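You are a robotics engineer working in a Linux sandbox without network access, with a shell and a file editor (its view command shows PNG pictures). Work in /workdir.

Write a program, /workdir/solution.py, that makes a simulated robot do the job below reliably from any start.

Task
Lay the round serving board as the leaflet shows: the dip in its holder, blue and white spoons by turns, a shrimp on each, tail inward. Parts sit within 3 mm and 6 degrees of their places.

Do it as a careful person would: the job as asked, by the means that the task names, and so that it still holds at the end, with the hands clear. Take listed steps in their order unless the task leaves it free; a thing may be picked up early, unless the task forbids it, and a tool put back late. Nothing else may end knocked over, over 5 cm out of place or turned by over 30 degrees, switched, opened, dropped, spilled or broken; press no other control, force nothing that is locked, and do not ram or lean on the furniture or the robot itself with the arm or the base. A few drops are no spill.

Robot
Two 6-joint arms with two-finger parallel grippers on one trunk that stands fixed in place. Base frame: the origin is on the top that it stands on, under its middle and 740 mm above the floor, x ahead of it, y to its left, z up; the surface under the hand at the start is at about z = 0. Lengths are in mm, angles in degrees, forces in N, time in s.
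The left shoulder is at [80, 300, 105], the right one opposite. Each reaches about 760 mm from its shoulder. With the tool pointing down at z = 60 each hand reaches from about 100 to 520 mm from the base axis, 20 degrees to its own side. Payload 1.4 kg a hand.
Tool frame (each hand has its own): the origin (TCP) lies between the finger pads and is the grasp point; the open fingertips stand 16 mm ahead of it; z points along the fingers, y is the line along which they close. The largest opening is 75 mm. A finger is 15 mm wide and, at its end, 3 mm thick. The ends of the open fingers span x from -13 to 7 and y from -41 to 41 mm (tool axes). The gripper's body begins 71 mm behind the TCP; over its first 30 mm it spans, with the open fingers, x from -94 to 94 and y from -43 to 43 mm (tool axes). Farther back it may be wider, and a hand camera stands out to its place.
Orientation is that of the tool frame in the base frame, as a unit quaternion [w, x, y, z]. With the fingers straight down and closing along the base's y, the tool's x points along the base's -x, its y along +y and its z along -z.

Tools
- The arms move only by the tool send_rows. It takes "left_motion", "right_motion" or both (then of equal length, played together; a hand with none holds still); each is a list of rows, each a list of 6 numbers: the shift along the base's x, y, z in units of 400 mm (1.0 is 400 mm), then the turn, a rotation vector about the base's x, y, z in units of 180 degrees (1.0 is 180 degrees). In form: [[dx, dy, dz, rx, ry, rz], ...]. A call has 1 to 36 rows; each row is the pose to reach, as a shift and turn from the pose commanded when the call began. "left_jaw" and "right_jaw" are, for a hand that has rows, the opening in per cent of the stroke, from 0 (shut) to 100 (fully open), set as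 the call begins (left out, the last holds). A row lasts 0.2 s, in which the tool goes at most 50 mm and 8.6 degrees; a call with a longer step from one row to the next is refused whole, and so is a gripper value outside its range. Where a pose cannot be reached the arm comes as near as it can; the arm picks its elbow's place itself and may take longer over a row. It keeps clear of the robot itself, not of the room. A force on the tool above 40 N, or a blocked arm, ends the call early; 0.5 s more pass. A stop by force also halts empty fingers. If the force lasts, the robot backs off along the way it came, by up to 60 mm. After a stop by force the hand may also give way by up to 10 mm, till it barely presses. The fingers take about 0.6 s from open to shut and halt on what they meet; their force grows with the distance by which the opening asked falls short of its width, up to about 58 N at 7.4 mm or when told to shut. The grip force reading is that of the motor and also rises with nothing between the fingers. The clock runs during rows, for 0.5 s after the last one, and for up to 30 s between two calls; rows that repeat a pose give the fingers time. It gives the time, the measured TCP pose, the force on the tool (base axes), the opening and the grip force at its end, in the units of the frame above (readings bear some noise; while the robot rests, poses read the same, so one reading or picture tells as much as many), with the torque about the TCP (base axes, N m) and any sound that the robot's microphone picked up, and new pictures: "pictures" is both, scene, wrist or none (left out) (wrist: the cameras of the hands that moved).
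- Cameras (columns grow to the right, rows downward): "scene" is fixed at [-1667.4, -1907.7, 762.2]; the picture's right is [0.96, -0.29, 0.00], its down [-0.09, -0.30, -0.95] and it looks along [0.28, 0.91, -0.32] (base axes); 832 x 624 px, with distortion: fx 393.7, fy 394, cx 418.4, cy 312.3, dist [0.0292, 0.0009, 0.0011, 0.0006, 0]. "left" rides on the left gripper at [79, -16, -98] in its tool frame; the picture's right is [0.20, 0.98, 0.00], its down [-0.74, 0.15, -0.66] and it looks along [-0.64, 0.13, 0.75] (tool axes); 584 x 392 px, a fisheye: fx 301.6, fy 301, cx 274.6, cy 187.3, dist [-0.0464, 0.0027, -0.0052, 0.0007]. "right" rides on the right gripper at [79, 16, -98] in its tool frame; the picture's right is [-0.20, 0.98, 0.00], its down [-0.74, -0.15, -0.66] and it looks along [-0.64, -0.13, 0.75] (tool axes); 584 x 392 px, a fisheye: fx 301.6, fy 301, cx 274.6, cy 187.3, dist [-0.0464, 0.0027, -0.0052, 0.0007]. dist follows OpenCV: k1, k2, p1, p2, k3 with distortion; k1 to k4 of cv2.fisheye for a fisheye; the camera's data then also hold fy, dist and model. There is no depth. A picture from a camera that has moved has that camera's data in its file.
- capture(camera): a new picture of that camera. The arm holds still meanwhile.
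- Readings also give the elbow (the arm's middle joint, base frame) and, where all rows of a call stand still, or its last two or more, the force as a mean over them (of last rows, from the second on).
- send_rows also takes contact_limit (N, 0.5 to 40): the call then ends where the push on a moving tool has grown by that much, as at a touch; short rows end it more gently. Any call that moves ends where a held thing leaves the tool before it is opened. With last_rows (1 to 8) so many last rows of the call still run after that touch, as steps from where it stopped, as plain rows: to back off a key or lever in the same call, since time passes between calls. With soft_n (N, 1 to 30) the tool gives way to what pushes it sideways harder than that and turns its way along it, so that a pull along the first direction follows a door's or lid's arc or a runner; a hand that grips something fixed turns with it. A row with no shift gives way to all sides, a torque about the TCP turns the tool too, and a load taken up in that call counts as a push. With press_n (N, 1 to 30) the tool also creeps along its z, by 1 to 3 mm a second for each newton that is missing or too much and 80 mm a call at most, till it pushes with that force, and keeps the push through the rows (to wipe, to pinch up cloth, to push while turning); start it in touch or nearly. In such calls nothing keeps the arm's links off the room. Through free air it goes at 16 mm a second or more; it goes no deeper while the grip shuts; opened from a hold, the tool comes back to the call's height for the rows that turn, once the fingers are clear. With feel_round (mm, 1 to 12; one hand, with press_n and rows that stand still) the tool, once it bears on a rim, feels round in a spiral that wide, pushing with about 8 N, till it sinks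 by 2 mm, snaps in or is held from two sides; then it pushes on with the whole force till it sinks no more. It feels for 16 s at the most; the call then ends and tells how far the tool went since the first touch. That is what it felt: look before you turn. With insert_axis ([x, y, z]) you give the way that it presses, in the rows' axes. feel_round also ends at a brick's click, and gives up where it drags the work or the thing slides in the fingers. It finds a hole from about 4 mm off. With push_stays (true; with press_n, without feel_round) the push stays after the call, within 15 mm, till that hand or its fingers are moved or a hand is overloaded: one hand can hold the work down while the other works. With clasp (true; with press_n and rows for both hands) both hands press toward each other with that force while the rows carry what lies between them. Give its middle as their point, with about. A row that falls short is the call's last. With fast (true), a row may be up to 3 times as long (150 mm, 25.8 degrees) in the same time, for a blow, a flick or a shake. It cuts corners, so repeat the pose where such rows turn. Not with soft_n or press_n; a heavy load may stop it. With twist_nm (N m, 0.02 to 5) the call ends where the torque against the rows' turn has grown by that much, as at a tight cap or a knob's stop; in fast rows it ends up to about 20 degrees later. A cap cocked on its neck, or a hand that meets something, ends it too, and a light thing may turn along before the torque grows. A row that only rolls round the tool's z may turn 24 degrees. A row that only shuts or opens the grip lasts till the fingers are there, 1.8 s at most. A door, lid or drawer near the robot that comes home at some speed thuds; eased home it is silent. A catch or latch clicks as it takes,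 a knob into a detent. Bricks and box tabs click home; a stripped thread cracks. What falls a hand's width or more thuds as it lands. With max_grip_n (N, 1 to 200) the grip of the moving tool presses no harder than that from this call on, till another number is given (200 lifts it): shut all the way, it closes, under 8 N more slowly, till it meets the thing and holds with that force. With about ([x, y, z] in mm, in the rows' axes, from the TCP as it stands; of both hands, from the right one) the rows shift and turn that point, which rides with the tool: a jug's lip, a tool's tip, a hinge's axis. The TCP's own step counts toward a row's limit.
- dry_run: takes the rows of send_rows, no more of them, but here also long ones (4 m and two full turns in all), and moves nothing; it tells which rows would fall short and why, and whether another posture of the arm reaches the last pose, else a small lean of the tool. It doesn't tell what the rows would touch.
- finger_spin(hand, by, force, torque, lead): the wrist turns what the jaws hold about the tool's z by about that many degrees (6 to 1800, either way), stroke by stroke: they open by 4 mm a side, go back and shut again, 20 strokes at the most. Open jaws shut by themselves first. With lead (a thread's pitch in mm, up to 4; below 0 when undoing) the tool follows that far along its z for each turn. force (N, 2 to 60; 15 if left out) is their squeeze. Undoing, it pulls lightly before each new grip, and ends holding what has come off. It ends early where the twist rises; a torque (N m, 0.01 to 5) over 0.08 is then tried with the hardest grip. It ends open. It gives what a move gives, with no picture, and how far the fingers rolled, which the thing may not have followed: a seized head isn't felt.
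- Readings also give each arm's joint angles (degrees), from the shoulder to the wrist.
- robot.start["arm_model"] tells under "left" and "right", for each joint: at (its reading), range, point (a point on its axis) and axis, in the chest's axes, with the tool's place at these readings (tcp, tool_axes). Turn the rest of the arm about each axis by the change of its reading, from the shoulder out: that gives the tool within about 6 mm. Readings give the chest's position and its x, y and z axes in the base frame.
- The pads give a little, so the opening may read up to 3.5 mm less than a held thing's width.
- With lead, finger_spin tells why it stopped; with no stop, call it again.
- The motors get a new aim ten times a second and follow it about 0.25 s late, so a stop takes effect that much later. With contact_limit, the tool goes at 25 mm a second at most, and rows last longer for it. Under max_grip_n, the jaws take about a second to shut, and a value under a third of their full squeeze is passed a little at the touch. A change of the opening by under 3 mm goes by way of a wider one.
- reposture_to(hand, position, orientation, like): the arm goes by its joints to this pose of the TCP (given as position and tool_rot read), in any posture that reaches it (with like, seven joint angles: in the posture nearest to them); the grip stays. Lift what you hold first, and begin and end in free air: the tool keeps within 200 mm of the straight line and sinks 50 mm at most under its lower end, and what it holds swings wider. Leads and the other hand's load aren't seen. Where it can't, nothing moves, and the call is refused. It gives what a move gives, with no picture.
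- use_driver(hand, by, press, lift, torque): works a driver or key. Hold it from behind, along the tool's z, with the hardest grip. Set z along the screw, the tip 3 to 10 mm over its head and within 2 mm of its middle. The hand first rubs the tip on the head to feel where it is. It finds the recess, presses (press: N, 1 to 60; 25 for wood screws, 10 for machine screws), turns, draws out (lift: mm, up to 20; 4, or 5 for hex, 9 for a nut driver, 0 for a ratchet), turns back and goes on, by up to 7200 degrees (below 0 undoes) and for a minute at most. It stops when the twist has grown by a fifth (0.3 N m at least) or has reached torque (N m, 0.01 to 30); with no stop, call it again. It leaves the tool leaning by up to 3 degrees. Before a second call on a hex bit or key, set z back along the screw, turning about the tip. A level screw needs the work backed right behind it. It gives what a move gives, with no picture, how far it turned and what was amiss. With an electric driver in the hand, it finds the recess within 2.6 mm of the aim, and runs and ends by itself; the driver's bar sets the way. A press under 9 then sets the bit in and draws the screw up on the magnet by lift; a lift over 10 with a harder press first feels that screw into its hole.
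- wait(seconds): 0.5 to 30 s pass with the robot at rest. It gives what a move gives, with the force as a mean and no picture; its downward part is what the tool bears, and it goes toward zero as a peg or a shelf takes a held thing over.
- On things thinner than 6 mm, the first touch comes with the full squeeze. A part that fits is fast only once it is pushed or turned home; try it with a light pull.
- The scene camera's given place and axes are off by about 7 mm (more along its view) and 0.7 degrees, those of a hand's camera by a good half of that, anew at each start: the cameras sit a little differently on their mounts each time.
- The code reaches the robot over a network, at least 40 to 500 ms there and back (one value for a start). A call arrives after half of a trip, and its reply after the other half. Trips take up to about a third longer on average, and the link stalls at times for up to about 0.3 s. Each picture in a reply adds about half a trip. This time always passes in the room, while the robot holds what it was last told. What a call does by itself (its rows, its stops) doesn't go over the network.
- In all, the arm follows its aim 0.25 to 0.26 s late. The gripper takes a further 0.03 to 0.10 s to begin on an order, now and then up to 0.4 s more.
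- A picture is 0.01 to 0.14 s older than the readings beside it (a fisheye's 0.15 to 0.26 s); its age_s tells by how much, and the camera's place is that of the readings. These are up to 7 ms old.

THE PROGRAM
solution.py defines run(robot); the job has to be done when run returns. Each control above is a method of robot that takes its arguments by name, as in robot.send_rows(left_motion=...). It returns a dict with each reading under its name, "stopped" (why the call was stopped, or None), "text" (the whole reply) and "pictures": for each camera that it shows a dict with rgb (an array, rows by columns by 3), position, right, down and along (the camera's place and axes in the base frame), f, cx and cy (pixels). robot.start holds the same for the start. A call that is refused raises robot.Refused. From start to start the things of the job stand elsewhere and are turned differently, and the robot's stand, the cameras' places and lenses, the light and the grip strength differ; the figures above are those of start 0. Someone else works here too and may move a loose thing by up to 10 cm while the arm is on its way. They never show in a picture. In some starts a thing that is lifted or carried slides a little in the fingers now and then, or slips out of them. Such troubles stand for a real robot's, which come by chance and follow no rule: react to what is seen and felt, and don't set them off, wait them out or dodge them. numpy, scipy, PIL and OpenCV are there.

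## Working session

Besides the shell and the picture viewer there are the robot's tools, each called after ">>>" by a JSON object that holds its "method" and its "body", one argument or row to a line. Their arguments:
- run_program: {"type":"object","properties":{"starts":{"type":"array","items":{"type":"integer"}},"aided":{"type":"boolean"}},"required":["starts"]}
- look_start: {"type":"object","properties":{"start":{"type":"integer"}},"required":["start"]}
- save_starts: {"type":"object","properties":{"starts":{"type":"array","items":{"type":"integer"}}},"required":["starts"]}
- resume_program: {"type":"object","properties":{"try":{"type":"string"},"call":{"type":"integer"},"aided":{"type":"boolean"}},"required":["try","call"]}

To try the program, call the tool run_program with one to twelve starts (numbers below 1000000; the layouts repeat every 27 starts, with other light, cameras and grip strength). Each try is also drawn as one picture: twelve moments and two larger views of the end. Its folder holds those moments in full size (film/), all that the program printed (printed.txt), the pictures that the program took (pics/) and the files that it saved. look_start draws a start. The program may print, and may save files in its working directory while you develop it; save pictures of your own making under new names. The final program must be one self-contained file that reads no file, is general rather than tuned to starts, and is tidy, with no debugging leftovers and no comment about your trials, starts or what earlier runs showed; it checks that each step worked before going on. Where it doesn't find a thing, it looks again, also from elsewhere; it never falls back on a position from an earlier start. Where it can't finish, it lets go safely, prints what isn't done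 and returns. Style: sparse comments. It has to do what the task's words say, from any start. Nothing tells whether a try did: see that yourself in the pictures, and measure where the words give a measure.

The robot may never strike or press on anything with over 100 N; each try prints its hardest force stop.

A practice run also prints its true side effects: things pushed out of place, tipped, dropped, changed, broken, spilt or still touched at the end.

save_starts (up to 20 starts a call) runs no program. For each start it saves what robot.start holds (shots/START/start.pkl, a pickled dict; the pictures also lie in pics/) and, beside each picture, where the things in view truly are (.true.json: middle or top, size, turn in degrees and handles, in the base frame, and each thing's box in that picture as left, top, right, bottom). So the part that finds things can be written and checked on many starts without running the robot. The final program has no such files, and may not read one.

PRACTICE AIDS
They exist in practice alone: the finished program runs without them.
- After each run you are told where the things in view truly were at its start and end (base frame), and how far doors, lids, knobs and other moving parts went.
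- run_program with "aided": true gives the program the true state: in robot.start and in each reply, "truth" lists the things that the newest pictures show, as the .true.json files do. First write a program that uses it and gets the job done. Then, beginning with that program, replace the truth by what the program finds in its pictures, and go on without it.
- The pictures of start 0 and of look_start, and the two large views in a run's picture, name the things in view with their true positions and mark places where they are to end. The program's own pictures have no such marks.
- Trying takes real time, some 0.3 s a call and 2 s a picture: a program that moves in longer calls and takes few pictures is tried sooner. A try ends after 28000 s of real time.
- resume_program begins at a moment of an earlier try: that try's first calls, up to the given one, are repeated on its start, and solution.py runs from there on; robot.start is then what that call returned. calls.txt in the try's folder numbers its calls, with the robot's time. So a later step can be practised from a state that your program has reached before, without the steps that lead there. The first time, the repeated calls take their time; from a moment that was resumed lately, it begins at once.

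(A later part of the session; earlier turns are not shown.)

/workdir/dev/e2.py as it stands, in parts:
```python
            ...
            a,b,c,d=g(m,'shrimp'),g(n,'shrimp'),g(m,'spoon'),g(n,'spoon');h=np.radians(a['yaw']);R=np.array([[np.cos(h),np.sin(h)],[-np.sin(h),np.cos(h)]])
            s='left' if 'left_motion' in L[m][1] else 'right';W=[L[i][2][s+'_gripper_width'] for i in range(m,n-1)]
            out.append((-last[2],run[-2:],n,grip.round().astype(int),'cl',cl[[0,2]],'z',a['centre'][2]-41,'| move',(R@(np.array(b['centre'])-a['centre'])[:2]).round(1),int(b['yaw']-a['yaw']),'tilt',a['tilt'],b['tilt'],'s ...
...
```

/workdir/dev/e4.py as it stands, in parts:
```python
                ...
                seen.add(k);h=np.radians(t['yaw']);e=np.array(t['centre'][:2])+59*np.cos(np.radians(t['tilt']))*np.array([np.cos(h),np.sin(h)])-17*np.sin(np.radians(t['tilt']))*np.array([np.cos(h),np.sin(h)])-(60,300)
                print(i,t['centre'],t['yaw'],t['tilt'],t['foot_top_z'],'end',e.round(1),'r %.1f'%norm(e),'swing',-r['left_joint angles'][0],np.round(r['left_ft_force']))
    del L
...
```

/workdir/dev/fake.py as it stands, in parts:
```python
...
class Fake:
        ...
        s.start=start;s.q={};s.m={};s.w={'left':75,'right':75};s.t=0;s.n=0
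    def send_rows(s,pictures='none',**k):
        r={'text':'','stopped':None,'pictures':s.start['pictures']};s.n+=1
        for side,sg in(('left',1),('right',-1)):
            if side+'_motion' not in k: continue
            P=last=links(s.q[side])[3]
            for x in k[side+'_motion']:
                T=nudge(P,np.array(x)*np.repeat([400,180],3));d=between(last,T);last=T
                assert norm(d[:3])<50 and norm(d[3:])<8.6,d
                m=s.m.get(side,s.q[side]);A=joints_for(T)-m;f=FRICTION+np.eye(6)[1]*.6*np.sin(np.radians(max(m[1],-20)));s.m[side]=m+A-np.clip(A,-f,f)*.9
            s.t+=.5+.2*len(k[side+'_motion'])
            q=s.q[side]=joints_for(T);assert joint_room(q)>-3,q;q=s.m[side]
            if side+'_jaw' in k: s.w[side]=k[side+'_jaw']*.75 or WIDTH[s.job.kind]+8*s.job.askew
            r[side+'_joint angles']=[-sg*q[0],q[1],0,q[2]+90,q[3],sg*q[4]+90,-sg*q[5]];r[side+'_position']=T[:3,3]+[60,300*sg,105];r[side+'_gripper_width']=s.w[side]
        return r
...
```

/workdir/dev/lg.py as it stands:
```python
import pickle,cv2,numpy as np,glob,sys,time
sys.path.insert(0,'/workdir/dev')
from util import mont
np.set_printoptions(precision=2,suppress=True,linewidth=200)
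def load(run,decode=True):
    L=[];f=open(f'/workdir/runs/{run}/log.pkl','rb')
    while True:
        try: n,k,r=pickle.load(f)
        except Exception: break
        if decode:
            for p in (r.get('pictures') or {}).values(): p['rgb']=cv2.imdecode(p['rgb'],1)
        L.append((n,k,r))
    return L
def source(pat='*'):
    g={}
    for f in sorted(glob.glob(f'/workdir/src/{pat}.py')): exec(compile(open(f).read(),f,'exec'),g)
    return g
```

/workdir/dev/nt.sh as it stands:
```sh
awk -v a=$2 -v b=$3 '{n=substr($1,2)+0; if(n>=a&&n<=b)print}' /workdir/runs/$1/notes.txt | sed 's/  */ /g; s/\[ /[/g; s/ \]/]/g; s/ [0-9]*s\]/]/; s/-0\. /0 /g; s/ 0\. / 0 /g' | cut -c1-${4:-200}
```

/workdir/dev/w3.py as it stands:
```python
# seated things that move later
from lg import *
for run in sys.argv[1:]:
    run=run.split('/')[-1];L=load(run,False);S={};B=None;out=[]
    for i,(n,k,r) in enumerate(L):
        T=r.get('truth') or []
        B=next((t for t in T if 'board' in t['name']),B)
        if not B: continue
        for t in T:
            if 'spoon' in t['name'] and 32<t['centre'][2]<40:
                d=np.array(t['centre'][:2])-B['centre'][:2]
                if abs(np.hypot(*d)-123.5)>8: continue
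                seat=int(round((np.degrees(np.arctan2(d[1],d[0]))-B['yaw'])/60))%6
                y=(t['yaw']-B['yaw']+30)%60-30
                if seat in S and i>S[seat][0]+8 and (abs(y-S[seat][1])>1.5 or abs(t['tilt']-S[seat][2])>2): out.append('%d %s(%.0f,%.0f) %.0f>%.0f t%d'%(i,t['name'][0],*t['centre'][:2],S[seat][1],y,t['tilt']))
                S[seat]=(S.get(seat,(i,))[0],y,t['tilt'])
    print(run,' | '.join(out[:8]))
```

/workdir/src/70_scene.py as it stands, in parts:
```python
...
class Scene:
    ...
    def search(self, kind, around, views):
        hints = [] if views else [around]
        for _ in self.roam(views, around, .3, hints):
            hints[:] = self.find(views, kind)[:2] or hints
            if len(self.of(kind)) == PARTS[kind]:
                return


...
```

```bash
cd /workdir/dev && python w3.py $(ls ../runs/02[1-7]_*/log.pkl | sed 's/.log.pkl//') | grep '>' | cut -c1-260; sh nt.sh 027_start48 172 190 150; sh nt.sh 027_start44 0 2000 150 | grep 'inspect shrimp' | cut -c1-150; sh nt.sh 027_start79 336 357 130 | grep -v locate;  sh nt.sh 027_start41 164 174 130
```

```text
021_start16 379 b(426,236) 0>-2 t0 | 380 b(426,235) -2>-3 t5 | 381 b(426,236) -3>-3 t0 | 405 b(302,65) 0>0 t3 | 406 b(301,65) 0>0 t0
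021_start20 357 b(296,98) 0>2 t0 | 380 w(401,151) 0>-5 t1 | 406 w(308,345) 1>1 t3 | 407 w(307,345) 1>2 t0 | 487 w(403,154) -4>0 t1 | 510 w(307,346) 2>1 t4 | 512 w(306,345) 1>2 t0 | 520 w(306,345) 2>4 t0
021_start24 338 w(412,196) 1>0 t0 | 396 b(312,129) 1>1 t6 | 397 b(310,129) 1>0 t0 | 534 b(194,310) -1>-1 t4 | 535 b(193,309) -1>0 t0
021_start25 534 w(153,255) 0>-3 t0
021_start26 529 b(213,190) 0>1 t6 | 530 b(213,192) 1>-1 t0 | 594 b(344,361) 0>-3 t0 | 621 w(309,115) -1>-3 t0 | 622 w(311,115) -3>-2 t4 | 623 w(310,116) -2>-3 t0 | 688 b(346,361) -3>-5 t0 | 762 b(344,362) -4>1 t2
021_start4 355 w(256,-498) -2>-4 t0 | 456 b(272,-251) 1>2 t5 | 457 b(271,-251) 2>2 t0 | 486 b(155,-434) 1>3 t0
022_start14 308 b(304,-377) 1>11 t33 | 337 b(306,-377) 11>16 t32 | 347 b(315,-377) 16>1 t3 | 349 b(317,-377) 1>1 t0 | 495 b(318,-376) 0>5 t0 | 502 b(318,-379) 5>8 t18 | 504 b(319,-374) 8>7 t10 | 512 b(318,-374) 7>5 t11
022_start45 161 b(369,365) 0>3 t0 | 437 b(378,149) -1>-2 t5 | 438 b(379,150) -2>-2 t0
022_start61 396 b(288,-500) 2>4 t0 | 398 b(286,-500) 4>-2 t0
027_start48 483 w(222,239) 0>-1 t5 | 484 w(223,240) -1>-1 t0
027_start63 283 w(387,-135) 0>0 t1
027_start88 575 b(294,-499) -2>3 t2 | 579 b(295,-500) 3>5 t3 | 581 b(295,-499) 5>5 t0 | 617 b(294,-498) 5>0 t0 | 644 b(296,-497) 0>1 t6 | 647 b(290,-496) 1>-6 t52 | 943 b(294,-496) -6>1 t18 | 950 b(294,-495) 0>2 t16
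[173] gauge 42.8 0.82 0.97 TAKEN [-0.5 0.3 0.7 -0.6 1.7 -0.6]
[173] board 0.86 0.8 [] [0.2 -0.1 0.5 0 0. 0.1] | err [-0.4 0.3 -0.9] yaw -0.1 true tilt 1 z [25.0, 62.0]
[173] miss [1.6 -0.6 -9.2 0.7 -2.5 0.1]
[175] gauge 42.8 0.97 0.97 [-0.2 0.1 0.2 0.2 0.2 -0.]
[175] board 0.85 0.78 [] [0.2 0.1 0.4 0.1 0 0.] | err [-0.1 -0.2 -0.9] yaw 0.2 true tilt 1 z [25.0, 62.0]
[175] miss [1.2 -0.2 -9.1 0.7 -2.4 -0.2]
[176] gauge 42.8 0.97 0.97 [-0.2 0.1 0.2 0.2 0.1 -0.]
[176] board 0.85 0.8 [] [0.2 0.1 0.4 0.1 0 0.] | err [0 -0.2 -1.] yaw 0.2 true tilt 1 z [25.0, 62.0]
[178] gauge 42.8 0.97 0.96 [-0.2 0.1 0.2 0.1 0.2 -0.1]
[178] board 0.86 0.0 [] [0.7 0 0.4 0.1 -0.1 -0.] | err [-0.4 0.4 -1.2] yaw 0.1 true tilt 1 z [26.0, 63.0]
[178] miss [1.6 -1.1 -9. -0.2 -0.4 -0.1]
[180] gauge 42.8 0.97 0.97 [-0.2 0 0.3 0.2 0.1 -0.1]
[180] board 0.85 0.0 [] [0.1 0.3 0.4 0.1 0 0.] | err [0.1 0.6 -1.3] yaw 0.1 true tilt 1 z [26.0, 63.0]
[180] miss [1.1 -0.2 -8.8 -0.1 -0.3 -0.1]
[182] gauge 42.8 0.97 0.97 [-0.1 0 0.2 0.1 0.1 -0.]
[182] board 0.83 0.0 [] [0.2 0.3 0.4 0.1 0 0.1] | err [0.1 0.6 -1.6] yaw 0.1 true tilt 1 z [25.0, 62.0]
[182] miss [1.1 -0.1 -8.5 -0.1 -0.3 -0.1]
[184] gauge 42.8 0.97 0.97 [-0.2 0 0.2 0.1 0.2 -0.]
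[184] board 0.85 0.0 [] [0.5 0.3 0.4 0.1 0 0.1] | err [-0.3 0.4 -1.3] yaw 0.0 true tilt 1 z [24.0, 62.0]
[184] miss [-0.6 0.1 -7.7 0 0 -0.]
[186] gauge 42.8 0.89 0.97 [0.4 -0.1 0.5 0.2 -2.4 0.]
[186] board 0.87 0.0 [] [0.4 0.5 0.2 0.1 0 0.1] | err [-0.6 0.4 -2.3] yaw 0.0 true tilt 3 z [16.0, 57.0]
[186] miss [1. 0.1 -0.2 -0.1 -1.1 -0.]
[190] set 0.94 [1.2 0.5 0.1 0 -0.1 -0.3] | err [0.7 1. -1.9] yaw 0.7 true tilt 3 z [16.0, 56.0]
[190] plan blue spoon [66.7 440.7 -0.] seat 4 [inf inf]
[190] fetch left [-28. 0 8.] [102.5 -9.7 47.9 56.5 -1.8 -29.9]
[511] inspect shrimp 5 0.9 0.88 free -0.41 1.21 fault 0.41 [-0.9 -0.5 -0.4] | err [0.2 0.2 0.] yaw 0.6 true tilt 0 z [27.0, 56.0]
[511] inspect shrimp 4 0.92 0.92 free 0.04 0.83 fault 0.53 [1.2 -0.1 -0.2] | err [-0.2 -0.1 0.] yaw 0.8 true tilt 0 z [27.0, 56.0]
[511] inspect shrimp 3 0.9 0.91 free -0.18 1.44 fault 0.28 [0.2 0.6 -0.] | err [0.3 -1.3 0.] yaw 1.0 true tilt 0 z [27.0, 56.0]
[511] inspect shrimp 0 0.88 0.89 free -0.3 0.85 fault 0.23 [-0.3 -0.4 -1.] | err [0.2 -0.5 -1.] yaw 1.0 true tilt 0 z [27.0, 56.0]
[511] inspect shrimp 2 0.92 0.93 free -0.4 0.16 fault 0.35 [0.8 0 -0.2] | err [-0.4 -1. 0.] yaw 0.8 true tilt 0 z [27.0, 56.0]
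[511] inspect shrimp 1 0.89 0.89 free -0.21 1.8 fault 0.2 [0. 0.4 -0.3] | err [-0.9 -0.7 0.] yaw 0.7 true tilt 0 z [27.0, 56.0]
[338] set 0.97 [-0.1 1.2 -0.2 0.1 0.1 0.2] | err [-0.8 -0.2 -0.3] yaw 0.2 true tilt 0 z [17.0, 51.0]
[338] plan white spoon [497. 624.5 0.] seat 3 [inf inf]
[338] fetch left [166. 0 16.] [27.9 60.4 -50.2 71. 16.1 110.2]
[342] miss 25 [0.6 3.6 6.1 0.7 -0.5 0.2]
[344] miss 25 [-11. -5.3 -10.1 -1.2 1.9 0.]
[346] miss 25 [-5.8 -3. 6.2 -0.1 -0.3 -0.1]
[348] miss 25 [-11.5 -4.9 -11.5 -1.7 2.9 -0.3]
[350] miss 25 [-16.5 -9.1 3.7 -1.3 2. -0.3]
[352] miss 25 [-27.1 -14.8 -16.4 -3.5 6.2 -0.7]
[354] miss 25 [-12.6 -7.7 8.8 -1. 1.5 -0.3]
[356] miss 25 [-13.7 -8.1 3.2 -1.2 1.9 -0.5]
[356] TROUBLE Trouble('the fingers do not get to the white spoon')
[164] set 0.93 [-1. -0.4 -0.1 0 0.1 0.3] | err [0.4 -0.1 -0.] yaw -0.7 true tilt 0 z [17.0, 51.0]
[164] plan blue spoon [78.5 -177.3 -0.1] seat 1 [4. inf]
[164] fetch left [180. 0 -24.] [-87. 33.7 -7.1 38.7 -5.1 8.3]
[167] locate 1 0.93 [0.2 -0.3 -0.4 0 0. 0.2] est-true [-0.9 -1.4 -0.5] yaw 0.0 tilt 0.0/0 z [0.0, 34.0]
[169] locate 2 0.96 [0.6 0 0.1 0 0. 0.2] est-true [-0.9 -2. -0.4] yaw 0.2 tilt 0.1/0 z [0.0, 34.0]
[169] miss 25 [-1.6 0.3 -1. -0.1 0.2 -0.1]
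[171] TROUBLE Trouble('the left arm fell short')
[172] plan blue spoon [79.3 -177.7 -0.4] seat 1 [5.9 inf]
[172] fetch left [180. 0 -32.] [-86.3 27.6 5.1 24.6 -6.6 7.7]
[174] locate 1 0.96 [-0.5 0.5 0.2 0 0. -0.1] est-true [-0.5 -1.5 -0.2] yaw 0.1 tilt 0.1/0 z [0.0, 34.0]
```

```bash
cd /workdir/dev && cat > w4.py <<'E'
from lg import *
L=load(sys.argv[1],False)
for i in range(int(sys.argv[2]),int(sys.argv[3])):
    n,k,r=L[i];s='left' if 'left_motion' in k or k.get('hand')=='left' else 'right'
    m=np.array(k.get(s+'_motion',[[0]*6]))
    if not m.any() and n=='send_rows': continue
    print(i,n[:4],len(m),(m[-1]*np.repeat([400,180],3)).round(1),np.array(r[s+'_joint angles']),np.array(r[s+'_position']),np.array(r[s+'_ft_force']).round(),[l[:150] for l in r['text'].split('\n') if 'reach' in l])
E
python w4.py 027_start79 339 358;  python w4.py 027_start41 168 173; grep -h ' set ' ../runs/02[1-7]*/notes.txt | grep -o 'true tilt.*' | sort | uniq -c | sort -rn | head -30 | awk '{printf "%s:t%s%s%s ",$1,$4,$6,$7}'; cat ../src/20_kinematics.py | head -64
```

```text
339 send 15 [161.3 481.6  -6.3  20.2   3.  -14.4] [ -27.3   53.2    0.    40.7   78.4  105.5 -109.5] [487.1 615.7  87.6] [5. 1. 1.] []
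341 send 6 [ 18.   13.7 -34.6   0.1  -0.    0.1] [ -27.7   61.8    0.    32.1   77.5  105.9 -110.1] [506.7 630.9  55.3] [6. 3. 1.] []
343 send 3 [ 2.6  4.7 10.5  1.5 -1.2  0.3] [ -27.7   61.7    0.    29.4   77.5  106.5 -109.9] [512.8 636.   71. ] [1. 2. 0.] []
345 send 3 [ -8.7  -6.3 -22.6  -2.7   3.8   0.3] [ -27.8   63.1    0.    30.3   78.   106.4 -109.8] [507.7 634.   53. ] [2. 1. 0.] []
347 send 3 [-1.1 -1.3 19.1  0.7 -1.1 -0. ] [ -27.7   62.2    0.    28.5   77.1  106.4 -109.6] [515.8 637.6  72. ] [-4. -2. -3.] []
349 send 3 [ -0.1   2.4 -16.9  -0.5   1.6  -0.3] [ -27.8   64.1    0.    27.8   76.4  106.5 -109.8] [518.1 640.   57.6] [-4. -3. -2.] []
351 send 3 [ 6.   0.7 13.2  0.8 -2.4  0.3] [ -27.8   63.5    0.    25.7   75.1  106.5 -109.5] [527.7 644.5  77.3] [-6. -2. -2.] []
353 send 3 [ 5.9  3.3 -3.   0.6 -1.2  0. ] [ -27.8   64.8    0.    27.7   76.9  106.5 -109.5] [516.5 638.7  51.8] [ 5.  2. -0.] []
355 send 3 [-4.8 -4.3  3.6 -0.7  1.   0. ] [ -27.7   64.2    0.    27.6   77.2  106.4 -109.5] [516.5 637.5  57.4] [ 4.  2. -0.] []
357 send 9 [-19.4 -17.7  54.    1.4  -2.4  -0.3] [ -27.    48.8    0.    41.9   77.8  106.4 -109. ] [486.1 614.7 121.7] [4. 2. 2.] []
168 send 6 [ -0.5  -1.2 -35.3   0.    0.    0.2] [86.8 32.8  0.  78.3 44.3 85.1 -8.3] [  78.8 -173.4   58. ] [ 0. -3.  1.] []
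170 send 6 [  0.1  -0.7 -24.9   0.    0.    0.1] [87.  33.5  0.  81.4 40.7 85.2 -8.2] [  76.8 -172.1   39.4] [0. 2. 2.] ["left hand out of reach, approached as far as the arm can: row 3 (row 3: the arm would meet the robot's body; short by 5.0 mm and 0.0 degrees)"]
171 repo 1 [0 0 0 0 0 0] [86.9 33.5  0.  81.4 40.8 85.2 -8.2] [  77.6 -172.4   39.8] [-0.  1. -0.] []
172 send 8 [ 2.5  1.3 60.2 -0.  -0.   0.1] [86.7 32.   0.  70.5 53.5 85.1 -8.4] [  78.9 -170.    98. ] [-0.  6. -3.] []
138:t0[17.0,51.0] 134:t0[27.0,56.0] 24:t0[28.0,69.0] 24:t0[17.0,45.0] 1:t9[26.0,66.0] 1:t72[23.0,60.0] 1:t69[19.0,66.0] 1:t6[15.0,63.0] 1:t56[22.0,61.0] 1:t55[20.0,72.0] 1:t36[21.0,61.0] 1:t3[26.0,58.0] 1:t3[16.0,56.0] 1:t21[24.0,60.0] 1:t11[25.0,59.0] 1:t11[13.0,67.0] 1:t102[23.0,61.0] 1:t10[7.0,61.0] 1:t10[14.0,70.0] 1:t1[17.0,52.0] # Kinematics, in the frame of an arm's foot at shoulder height

UPPER, FORE, FORE_RISE, WRIST, CRANK, HAND = 264.0, 245.0, 60.0, 74.0, 44.0, 166.3
JOINT_MIN = np.array([-148, -88, -62, -88, -88, -118.0])
JOINT_MAX = np.array([148, 118, 85, 88, 88, 118.0])
DOWN = turn(1, 180)
STROKE = 75.0


def links(q):
    """Poses of upper arm, forearm, wrist and tool."""
    q = np.moveaxis(np.asarray(q, float), -1, 0)
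    upper = turn(2, q[0]) @ shift(20) @ turn(1, q[1])
    fore = upper @ shift(z=UPPER) @ turn(1, q[2])
    wrist = fore @ shift(FORE, 0, FORE_RISE) @ turn(1, q[3])
    roll = wrist @ shift(WRIST) @ turn(2, q[4]) @ turn(0, q[5])
    return upper, fore, wrist, roll @ (shift(HAND, 0, -CRANK) @ turn(1, 90))


def wrist_centre(tool):
    return tool[..., :3, 3] - CRANK * tool[..., :3, 0] - HAND * tool[..., :3, 2]


def joints_for(tool):
    """Joint angles for tool poses, NaN beyond reach."""
    w = wrist_centre(tool)
    swing = bearing(w[..., 1], w[..., 0])
    m = turn(2, -swing) @ tool @ turn(1, -90)
    pitch = np.arctan2(-m[..., 2, 0], m[..., 0, 0])
    r = np.hypot(w[..., 0], w[..., 1]) - 20 - WRIST * np.cos(pitch)
    z = w[..., 2] + WRIST * np.sin(pitch)
    fore, span = np.hypot(FORE, FORE_RISE), np.hypot(r, z)
    with np.errstate(invalid="ignore"):
        lean = np.arccos((UPPER**2 + span**2 - fore**2) / (2 * UPPER * span))
        bend = np.arccos((span**2 - UPPER**2 - fore**2) / (2 * UPPER * fore))
    shoulder = bearing(r, z) - np.degrees(lean)
    elbow = np.degrees(bend) - bearing(FORE, FORE_RISE)
    side = np.degrees(np.arcsin(np.clip(m[..., 1, 0], -1, 1)))
    roll = bearing(-m[..., 1, 2], m[..., 1, 1])
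    return np.stack([swing, shoulder, elbow, np.degrees(pitch) - shoulder - elbow, side, roll], -1)


def joint_room(q):
    """Degrees left to the nearest joint stop or to a stretched elbow."""
    return np.nan_to_num(np.minimum(q - JOINT_MIN, JOINT_MAX - q).min(-1), nan=-90)


def to_polar(tool):
    """Wrist bearing and radius, tool height, tool yaw against the arm, tool pitch and roll."""
    w = wrist_centre(tool)
    swing = bearing(w[1], w[0])
    yaw, pitch, roll = Rotation.from_matrix((tool @ DOWN)[:3, :3]).as_euler("ZYX", degrees=True)
    return np.array([swing, np.hypot(w[0], w[1]), tool[2, 3], wrap(yaw - swing), pitch, roll])


def from_polar(polar):
    swing, radius, height, yaw, pitch, roll = np.moveaxis(polar, -1, 0)
    tool = turn(2, swing + yaw) @ turn(1, pitch) @ turn(0, roll) @ DOWN
    w = wrist_centre(tool)
    a = np.radians(swing)
    return shift(radius * np.cos(a) - w[..., 0], radius * np.sin(a) - w[..., 1], height) @ tool


def beads(a, b, count):
```

```bash
cd /workdir/dev && grep -n 'deliver 3\|inspect.* 3 0' ../runs/027_start79/notes.txt | sed 's/  */ /g' | cut -c1-170; sh nt.sh 027_start79 392 424 140 | grep -v gauge; cat > w5.py <<'E'
import re,glob,numpy as np
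Q=[]
for f in sorted(glob.glob('../runs/02[1-7]*/notes.txt')):
    on=False
    for l in open(f):
        if ' deliver' in l: on=True
        elif on and '  board' in l:
            on=False;m=re.search(r'\[\(([\d.]+), ([\d.]+)\)\]',l)
            if m: Q.append((float(m[2]),float(m[1]),f[8:19],l.split()[0]))
print(len(Q),sorted(Q)[:32])
E
python w5.py
```

```text
296:[392 844s] deliver 3 [175.5 236.9 17. ] [-23. -20.9 50.3 57. -0. -16.7]
327:[422 893s] deliver 3 [175.5 236.9 17. ] [-20.9 -13.3 47.1 59.7 -2.2 -15.2]
348:[442 930s] inspect white spoon 3 0.98 0.99 free -2.0 0.66 fault 0.61 [ 1.6 1. -2.6] | err [-0.8 -0.2 0. ] yaw 0.4 true tilt 0 z [17.0, 51.0]
487:[585 1187s] deliver 3 [175.6 236.7 40.5] [ 73.8 55.4 -50.9 67.3 -1.6 80.7]
517:[616 1248s] inspect white spoon 3 0.98 0.98 free 0.04 1.02 fault 0.56 [ 0.8 0.8 -2.4] | err [-0. -0.2 0. ] yaw 0.6 true tilt 0 z [17.0, 51.0]
523:[616 1248s] inspect shrimp 3 0.94 0.94 free 0.47 0.45 fault 0.97 [ 0.3 -0.7 -4.1] | err [ 0.3 -0.1 0. ] yaw 0.9 true tilt 0 z [27.0, 56.0]
[392] deliver 3 [175.5 236.9 17.] [-23. -20.9 50.3 57. 0 -16.7]
[394] board 0.35 0.93 [] [-0.6 -0.5 0.1 0 0.2 -0.2] | err [0.7 -0.1 -2.4] yaw 0.5 true tilt 0 z [79.0, 113.0]
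[396] board 0.1 0.87 [] [-1. -0.5 -0.3 0 0.1 -0.1] | err [1.2 -0.4 -1.8] yaw 0.8 true tilt 0 z [29.0, 63.0]
[396] miss [0.5 0.2 -10.2 0.1 -0.1 0.2]
[398] board 0.1 0.89 [] [-1. -0.1 -0.3 0.1 0 -0.] | err [0.8 -0.4 -1.2] yaw 0.9 true tilt 3 z [21.0, 62.0]
[398] miss [2.1 -0.2 -4.1 -0.6 -3.8 0.1]
[400] board 0.12 0.89 [] [-0.5 -0.6 -0.1 0 -0.1 -0.1] | err [1. -0.1 -2.5] yaw 0.1 true tilt 5 z [18.0, 63.0]
[400] miss [2. -0.4 -2.8 -0.8 -4. -0.1]
[402] board 0.11 0.91 [] [-0.4 -0.5 -0.1 0 -0.1 -0.1] | err [1. -0.4 -1.8] yaw 0.0 true tilt 9 z [15.0, 67.0]
[402] miss [2.5 -0.3 -1.6 -1.1 -8.5 0.]
[402] TROUBLE Astray('the white spoon has slid in the fingers')
[403] deliver None [155.3 516.4 0.] [62.2 -3.2 39.3 47.7 -6.2 73.6]
[407] miss [0.1 0.5 -4.4 0 -0.3 0.1]
[409] miss [-0.6 -0.6 -0.2 0.3 -0.5 0.1]
[412] plan white spoon [155.9 517. 0.] seat 3 [1.8 inf]
[412] fetch left [180. 0 8.] [52.9 3.5 35.6 50.7 8.1 63.9]
[414] locate 1 0.97 [-1. -0.3 -1.4 0 0.1 -1.1] est-true [10.2 2.7 -1.3] yaw 0.1 tilt 0.1/0 z [0.0, 34.0]
[416] locate 2 0.98 [0.2 -0.3 -0.2 0 0 0.1] est-true [10. 3. -1.5] yaw 0.2 tilt 0.1/0 z [0.0, 34.0]
[416] miss 25 [1. 0.5 1. 0.2 0.3 -0.3]
[418] locate 3 0.98 [0.5 0.2 0.1 0 0. -0.] est-true [9.5 2.8 -1.4] yaw 0.1 tilt 0.1/0 z [0.0, 34.0]
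[418] miss 0 [0.7 0.1 0.9 0.2 0.3 -0.4]
[420] closed 42.8 0.96 [-0.8 -0.1 0.9 -0.1 -0.6 -0.4] est-true [9.4 2.8 -1.3] yaw 0.0 tilt 0.3/0 z [0.0, 34.0]
[422] deliver 3 [175.5 236.9 17.] [-20.9 -13.3 47.1 59.7 -2.2 -15.2]
[424] board 0.43 0.92 [] [-1.7 -0.4 0.2 0 0.2 -0.1] | err [0.8 0.5 -1.9] yaw 0.1 true tilt 1 z [78.0, 114.0]
169 [(0.07, 0.6, '022_start14', '[309'), (0.25, 0.36, '027_start88', '[942'), (0.47, 0.58, '022_start14', '[723'), (0.57, 0.38, '027_start88', '[947'), (0.59, 0.39, '027_start88', '[1108'), (0.61, 0.38, '021_start20', '[557'), (0.66, 0.6, '021_start26', '[693'), (0.67, 0.74, '021_start20', '[109'), (0.7, 0.44, '022_start13', '[354'), (0.72, 0.35, '027_start88', '[1157'), (0.77, 0.29, '022_start14', '[536'), (0.78, 0.53, '021_start25', '[533'), (0.8, 0.3, '027_start88', '[1240'), (0.81, 0.55, '021_start18', '[102'), (0.82, 0.49, '027_start44', '[103'), (0.84, 0.38, '027_start88', '[1300'), (0.84, 0.75, '027_start79', '[509'), (0.85, 0.41, '022_start13', '[328'), (0.85, 0.45, '027_start72', '[405'), (0.87, 0.38, '027_start44', '[444'), (0.88, 0.31, '021_start26', '[523'), (0.88, 0.33, '021_start25', '[464'), (0.88, 0.53, '022_start52', '[183'), (0.88, 0.55, '021_start16', '[395'), (0.89, 0.35, '027_start63', '[377'), (0.89, 0.35, '027_start79', '[533'), (0.89, 0.37, '022_start13', '[304'), (0.89, 0.38, '022_start13', '[379'), (0.89, 0.45, '021_start20', '[374'), (0.89, 0.55, '027_start72', '[167'), (0.89, 0.58, '027_start63', '[97'), (0.9, 0.38, '022_start61', '[377')]
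```

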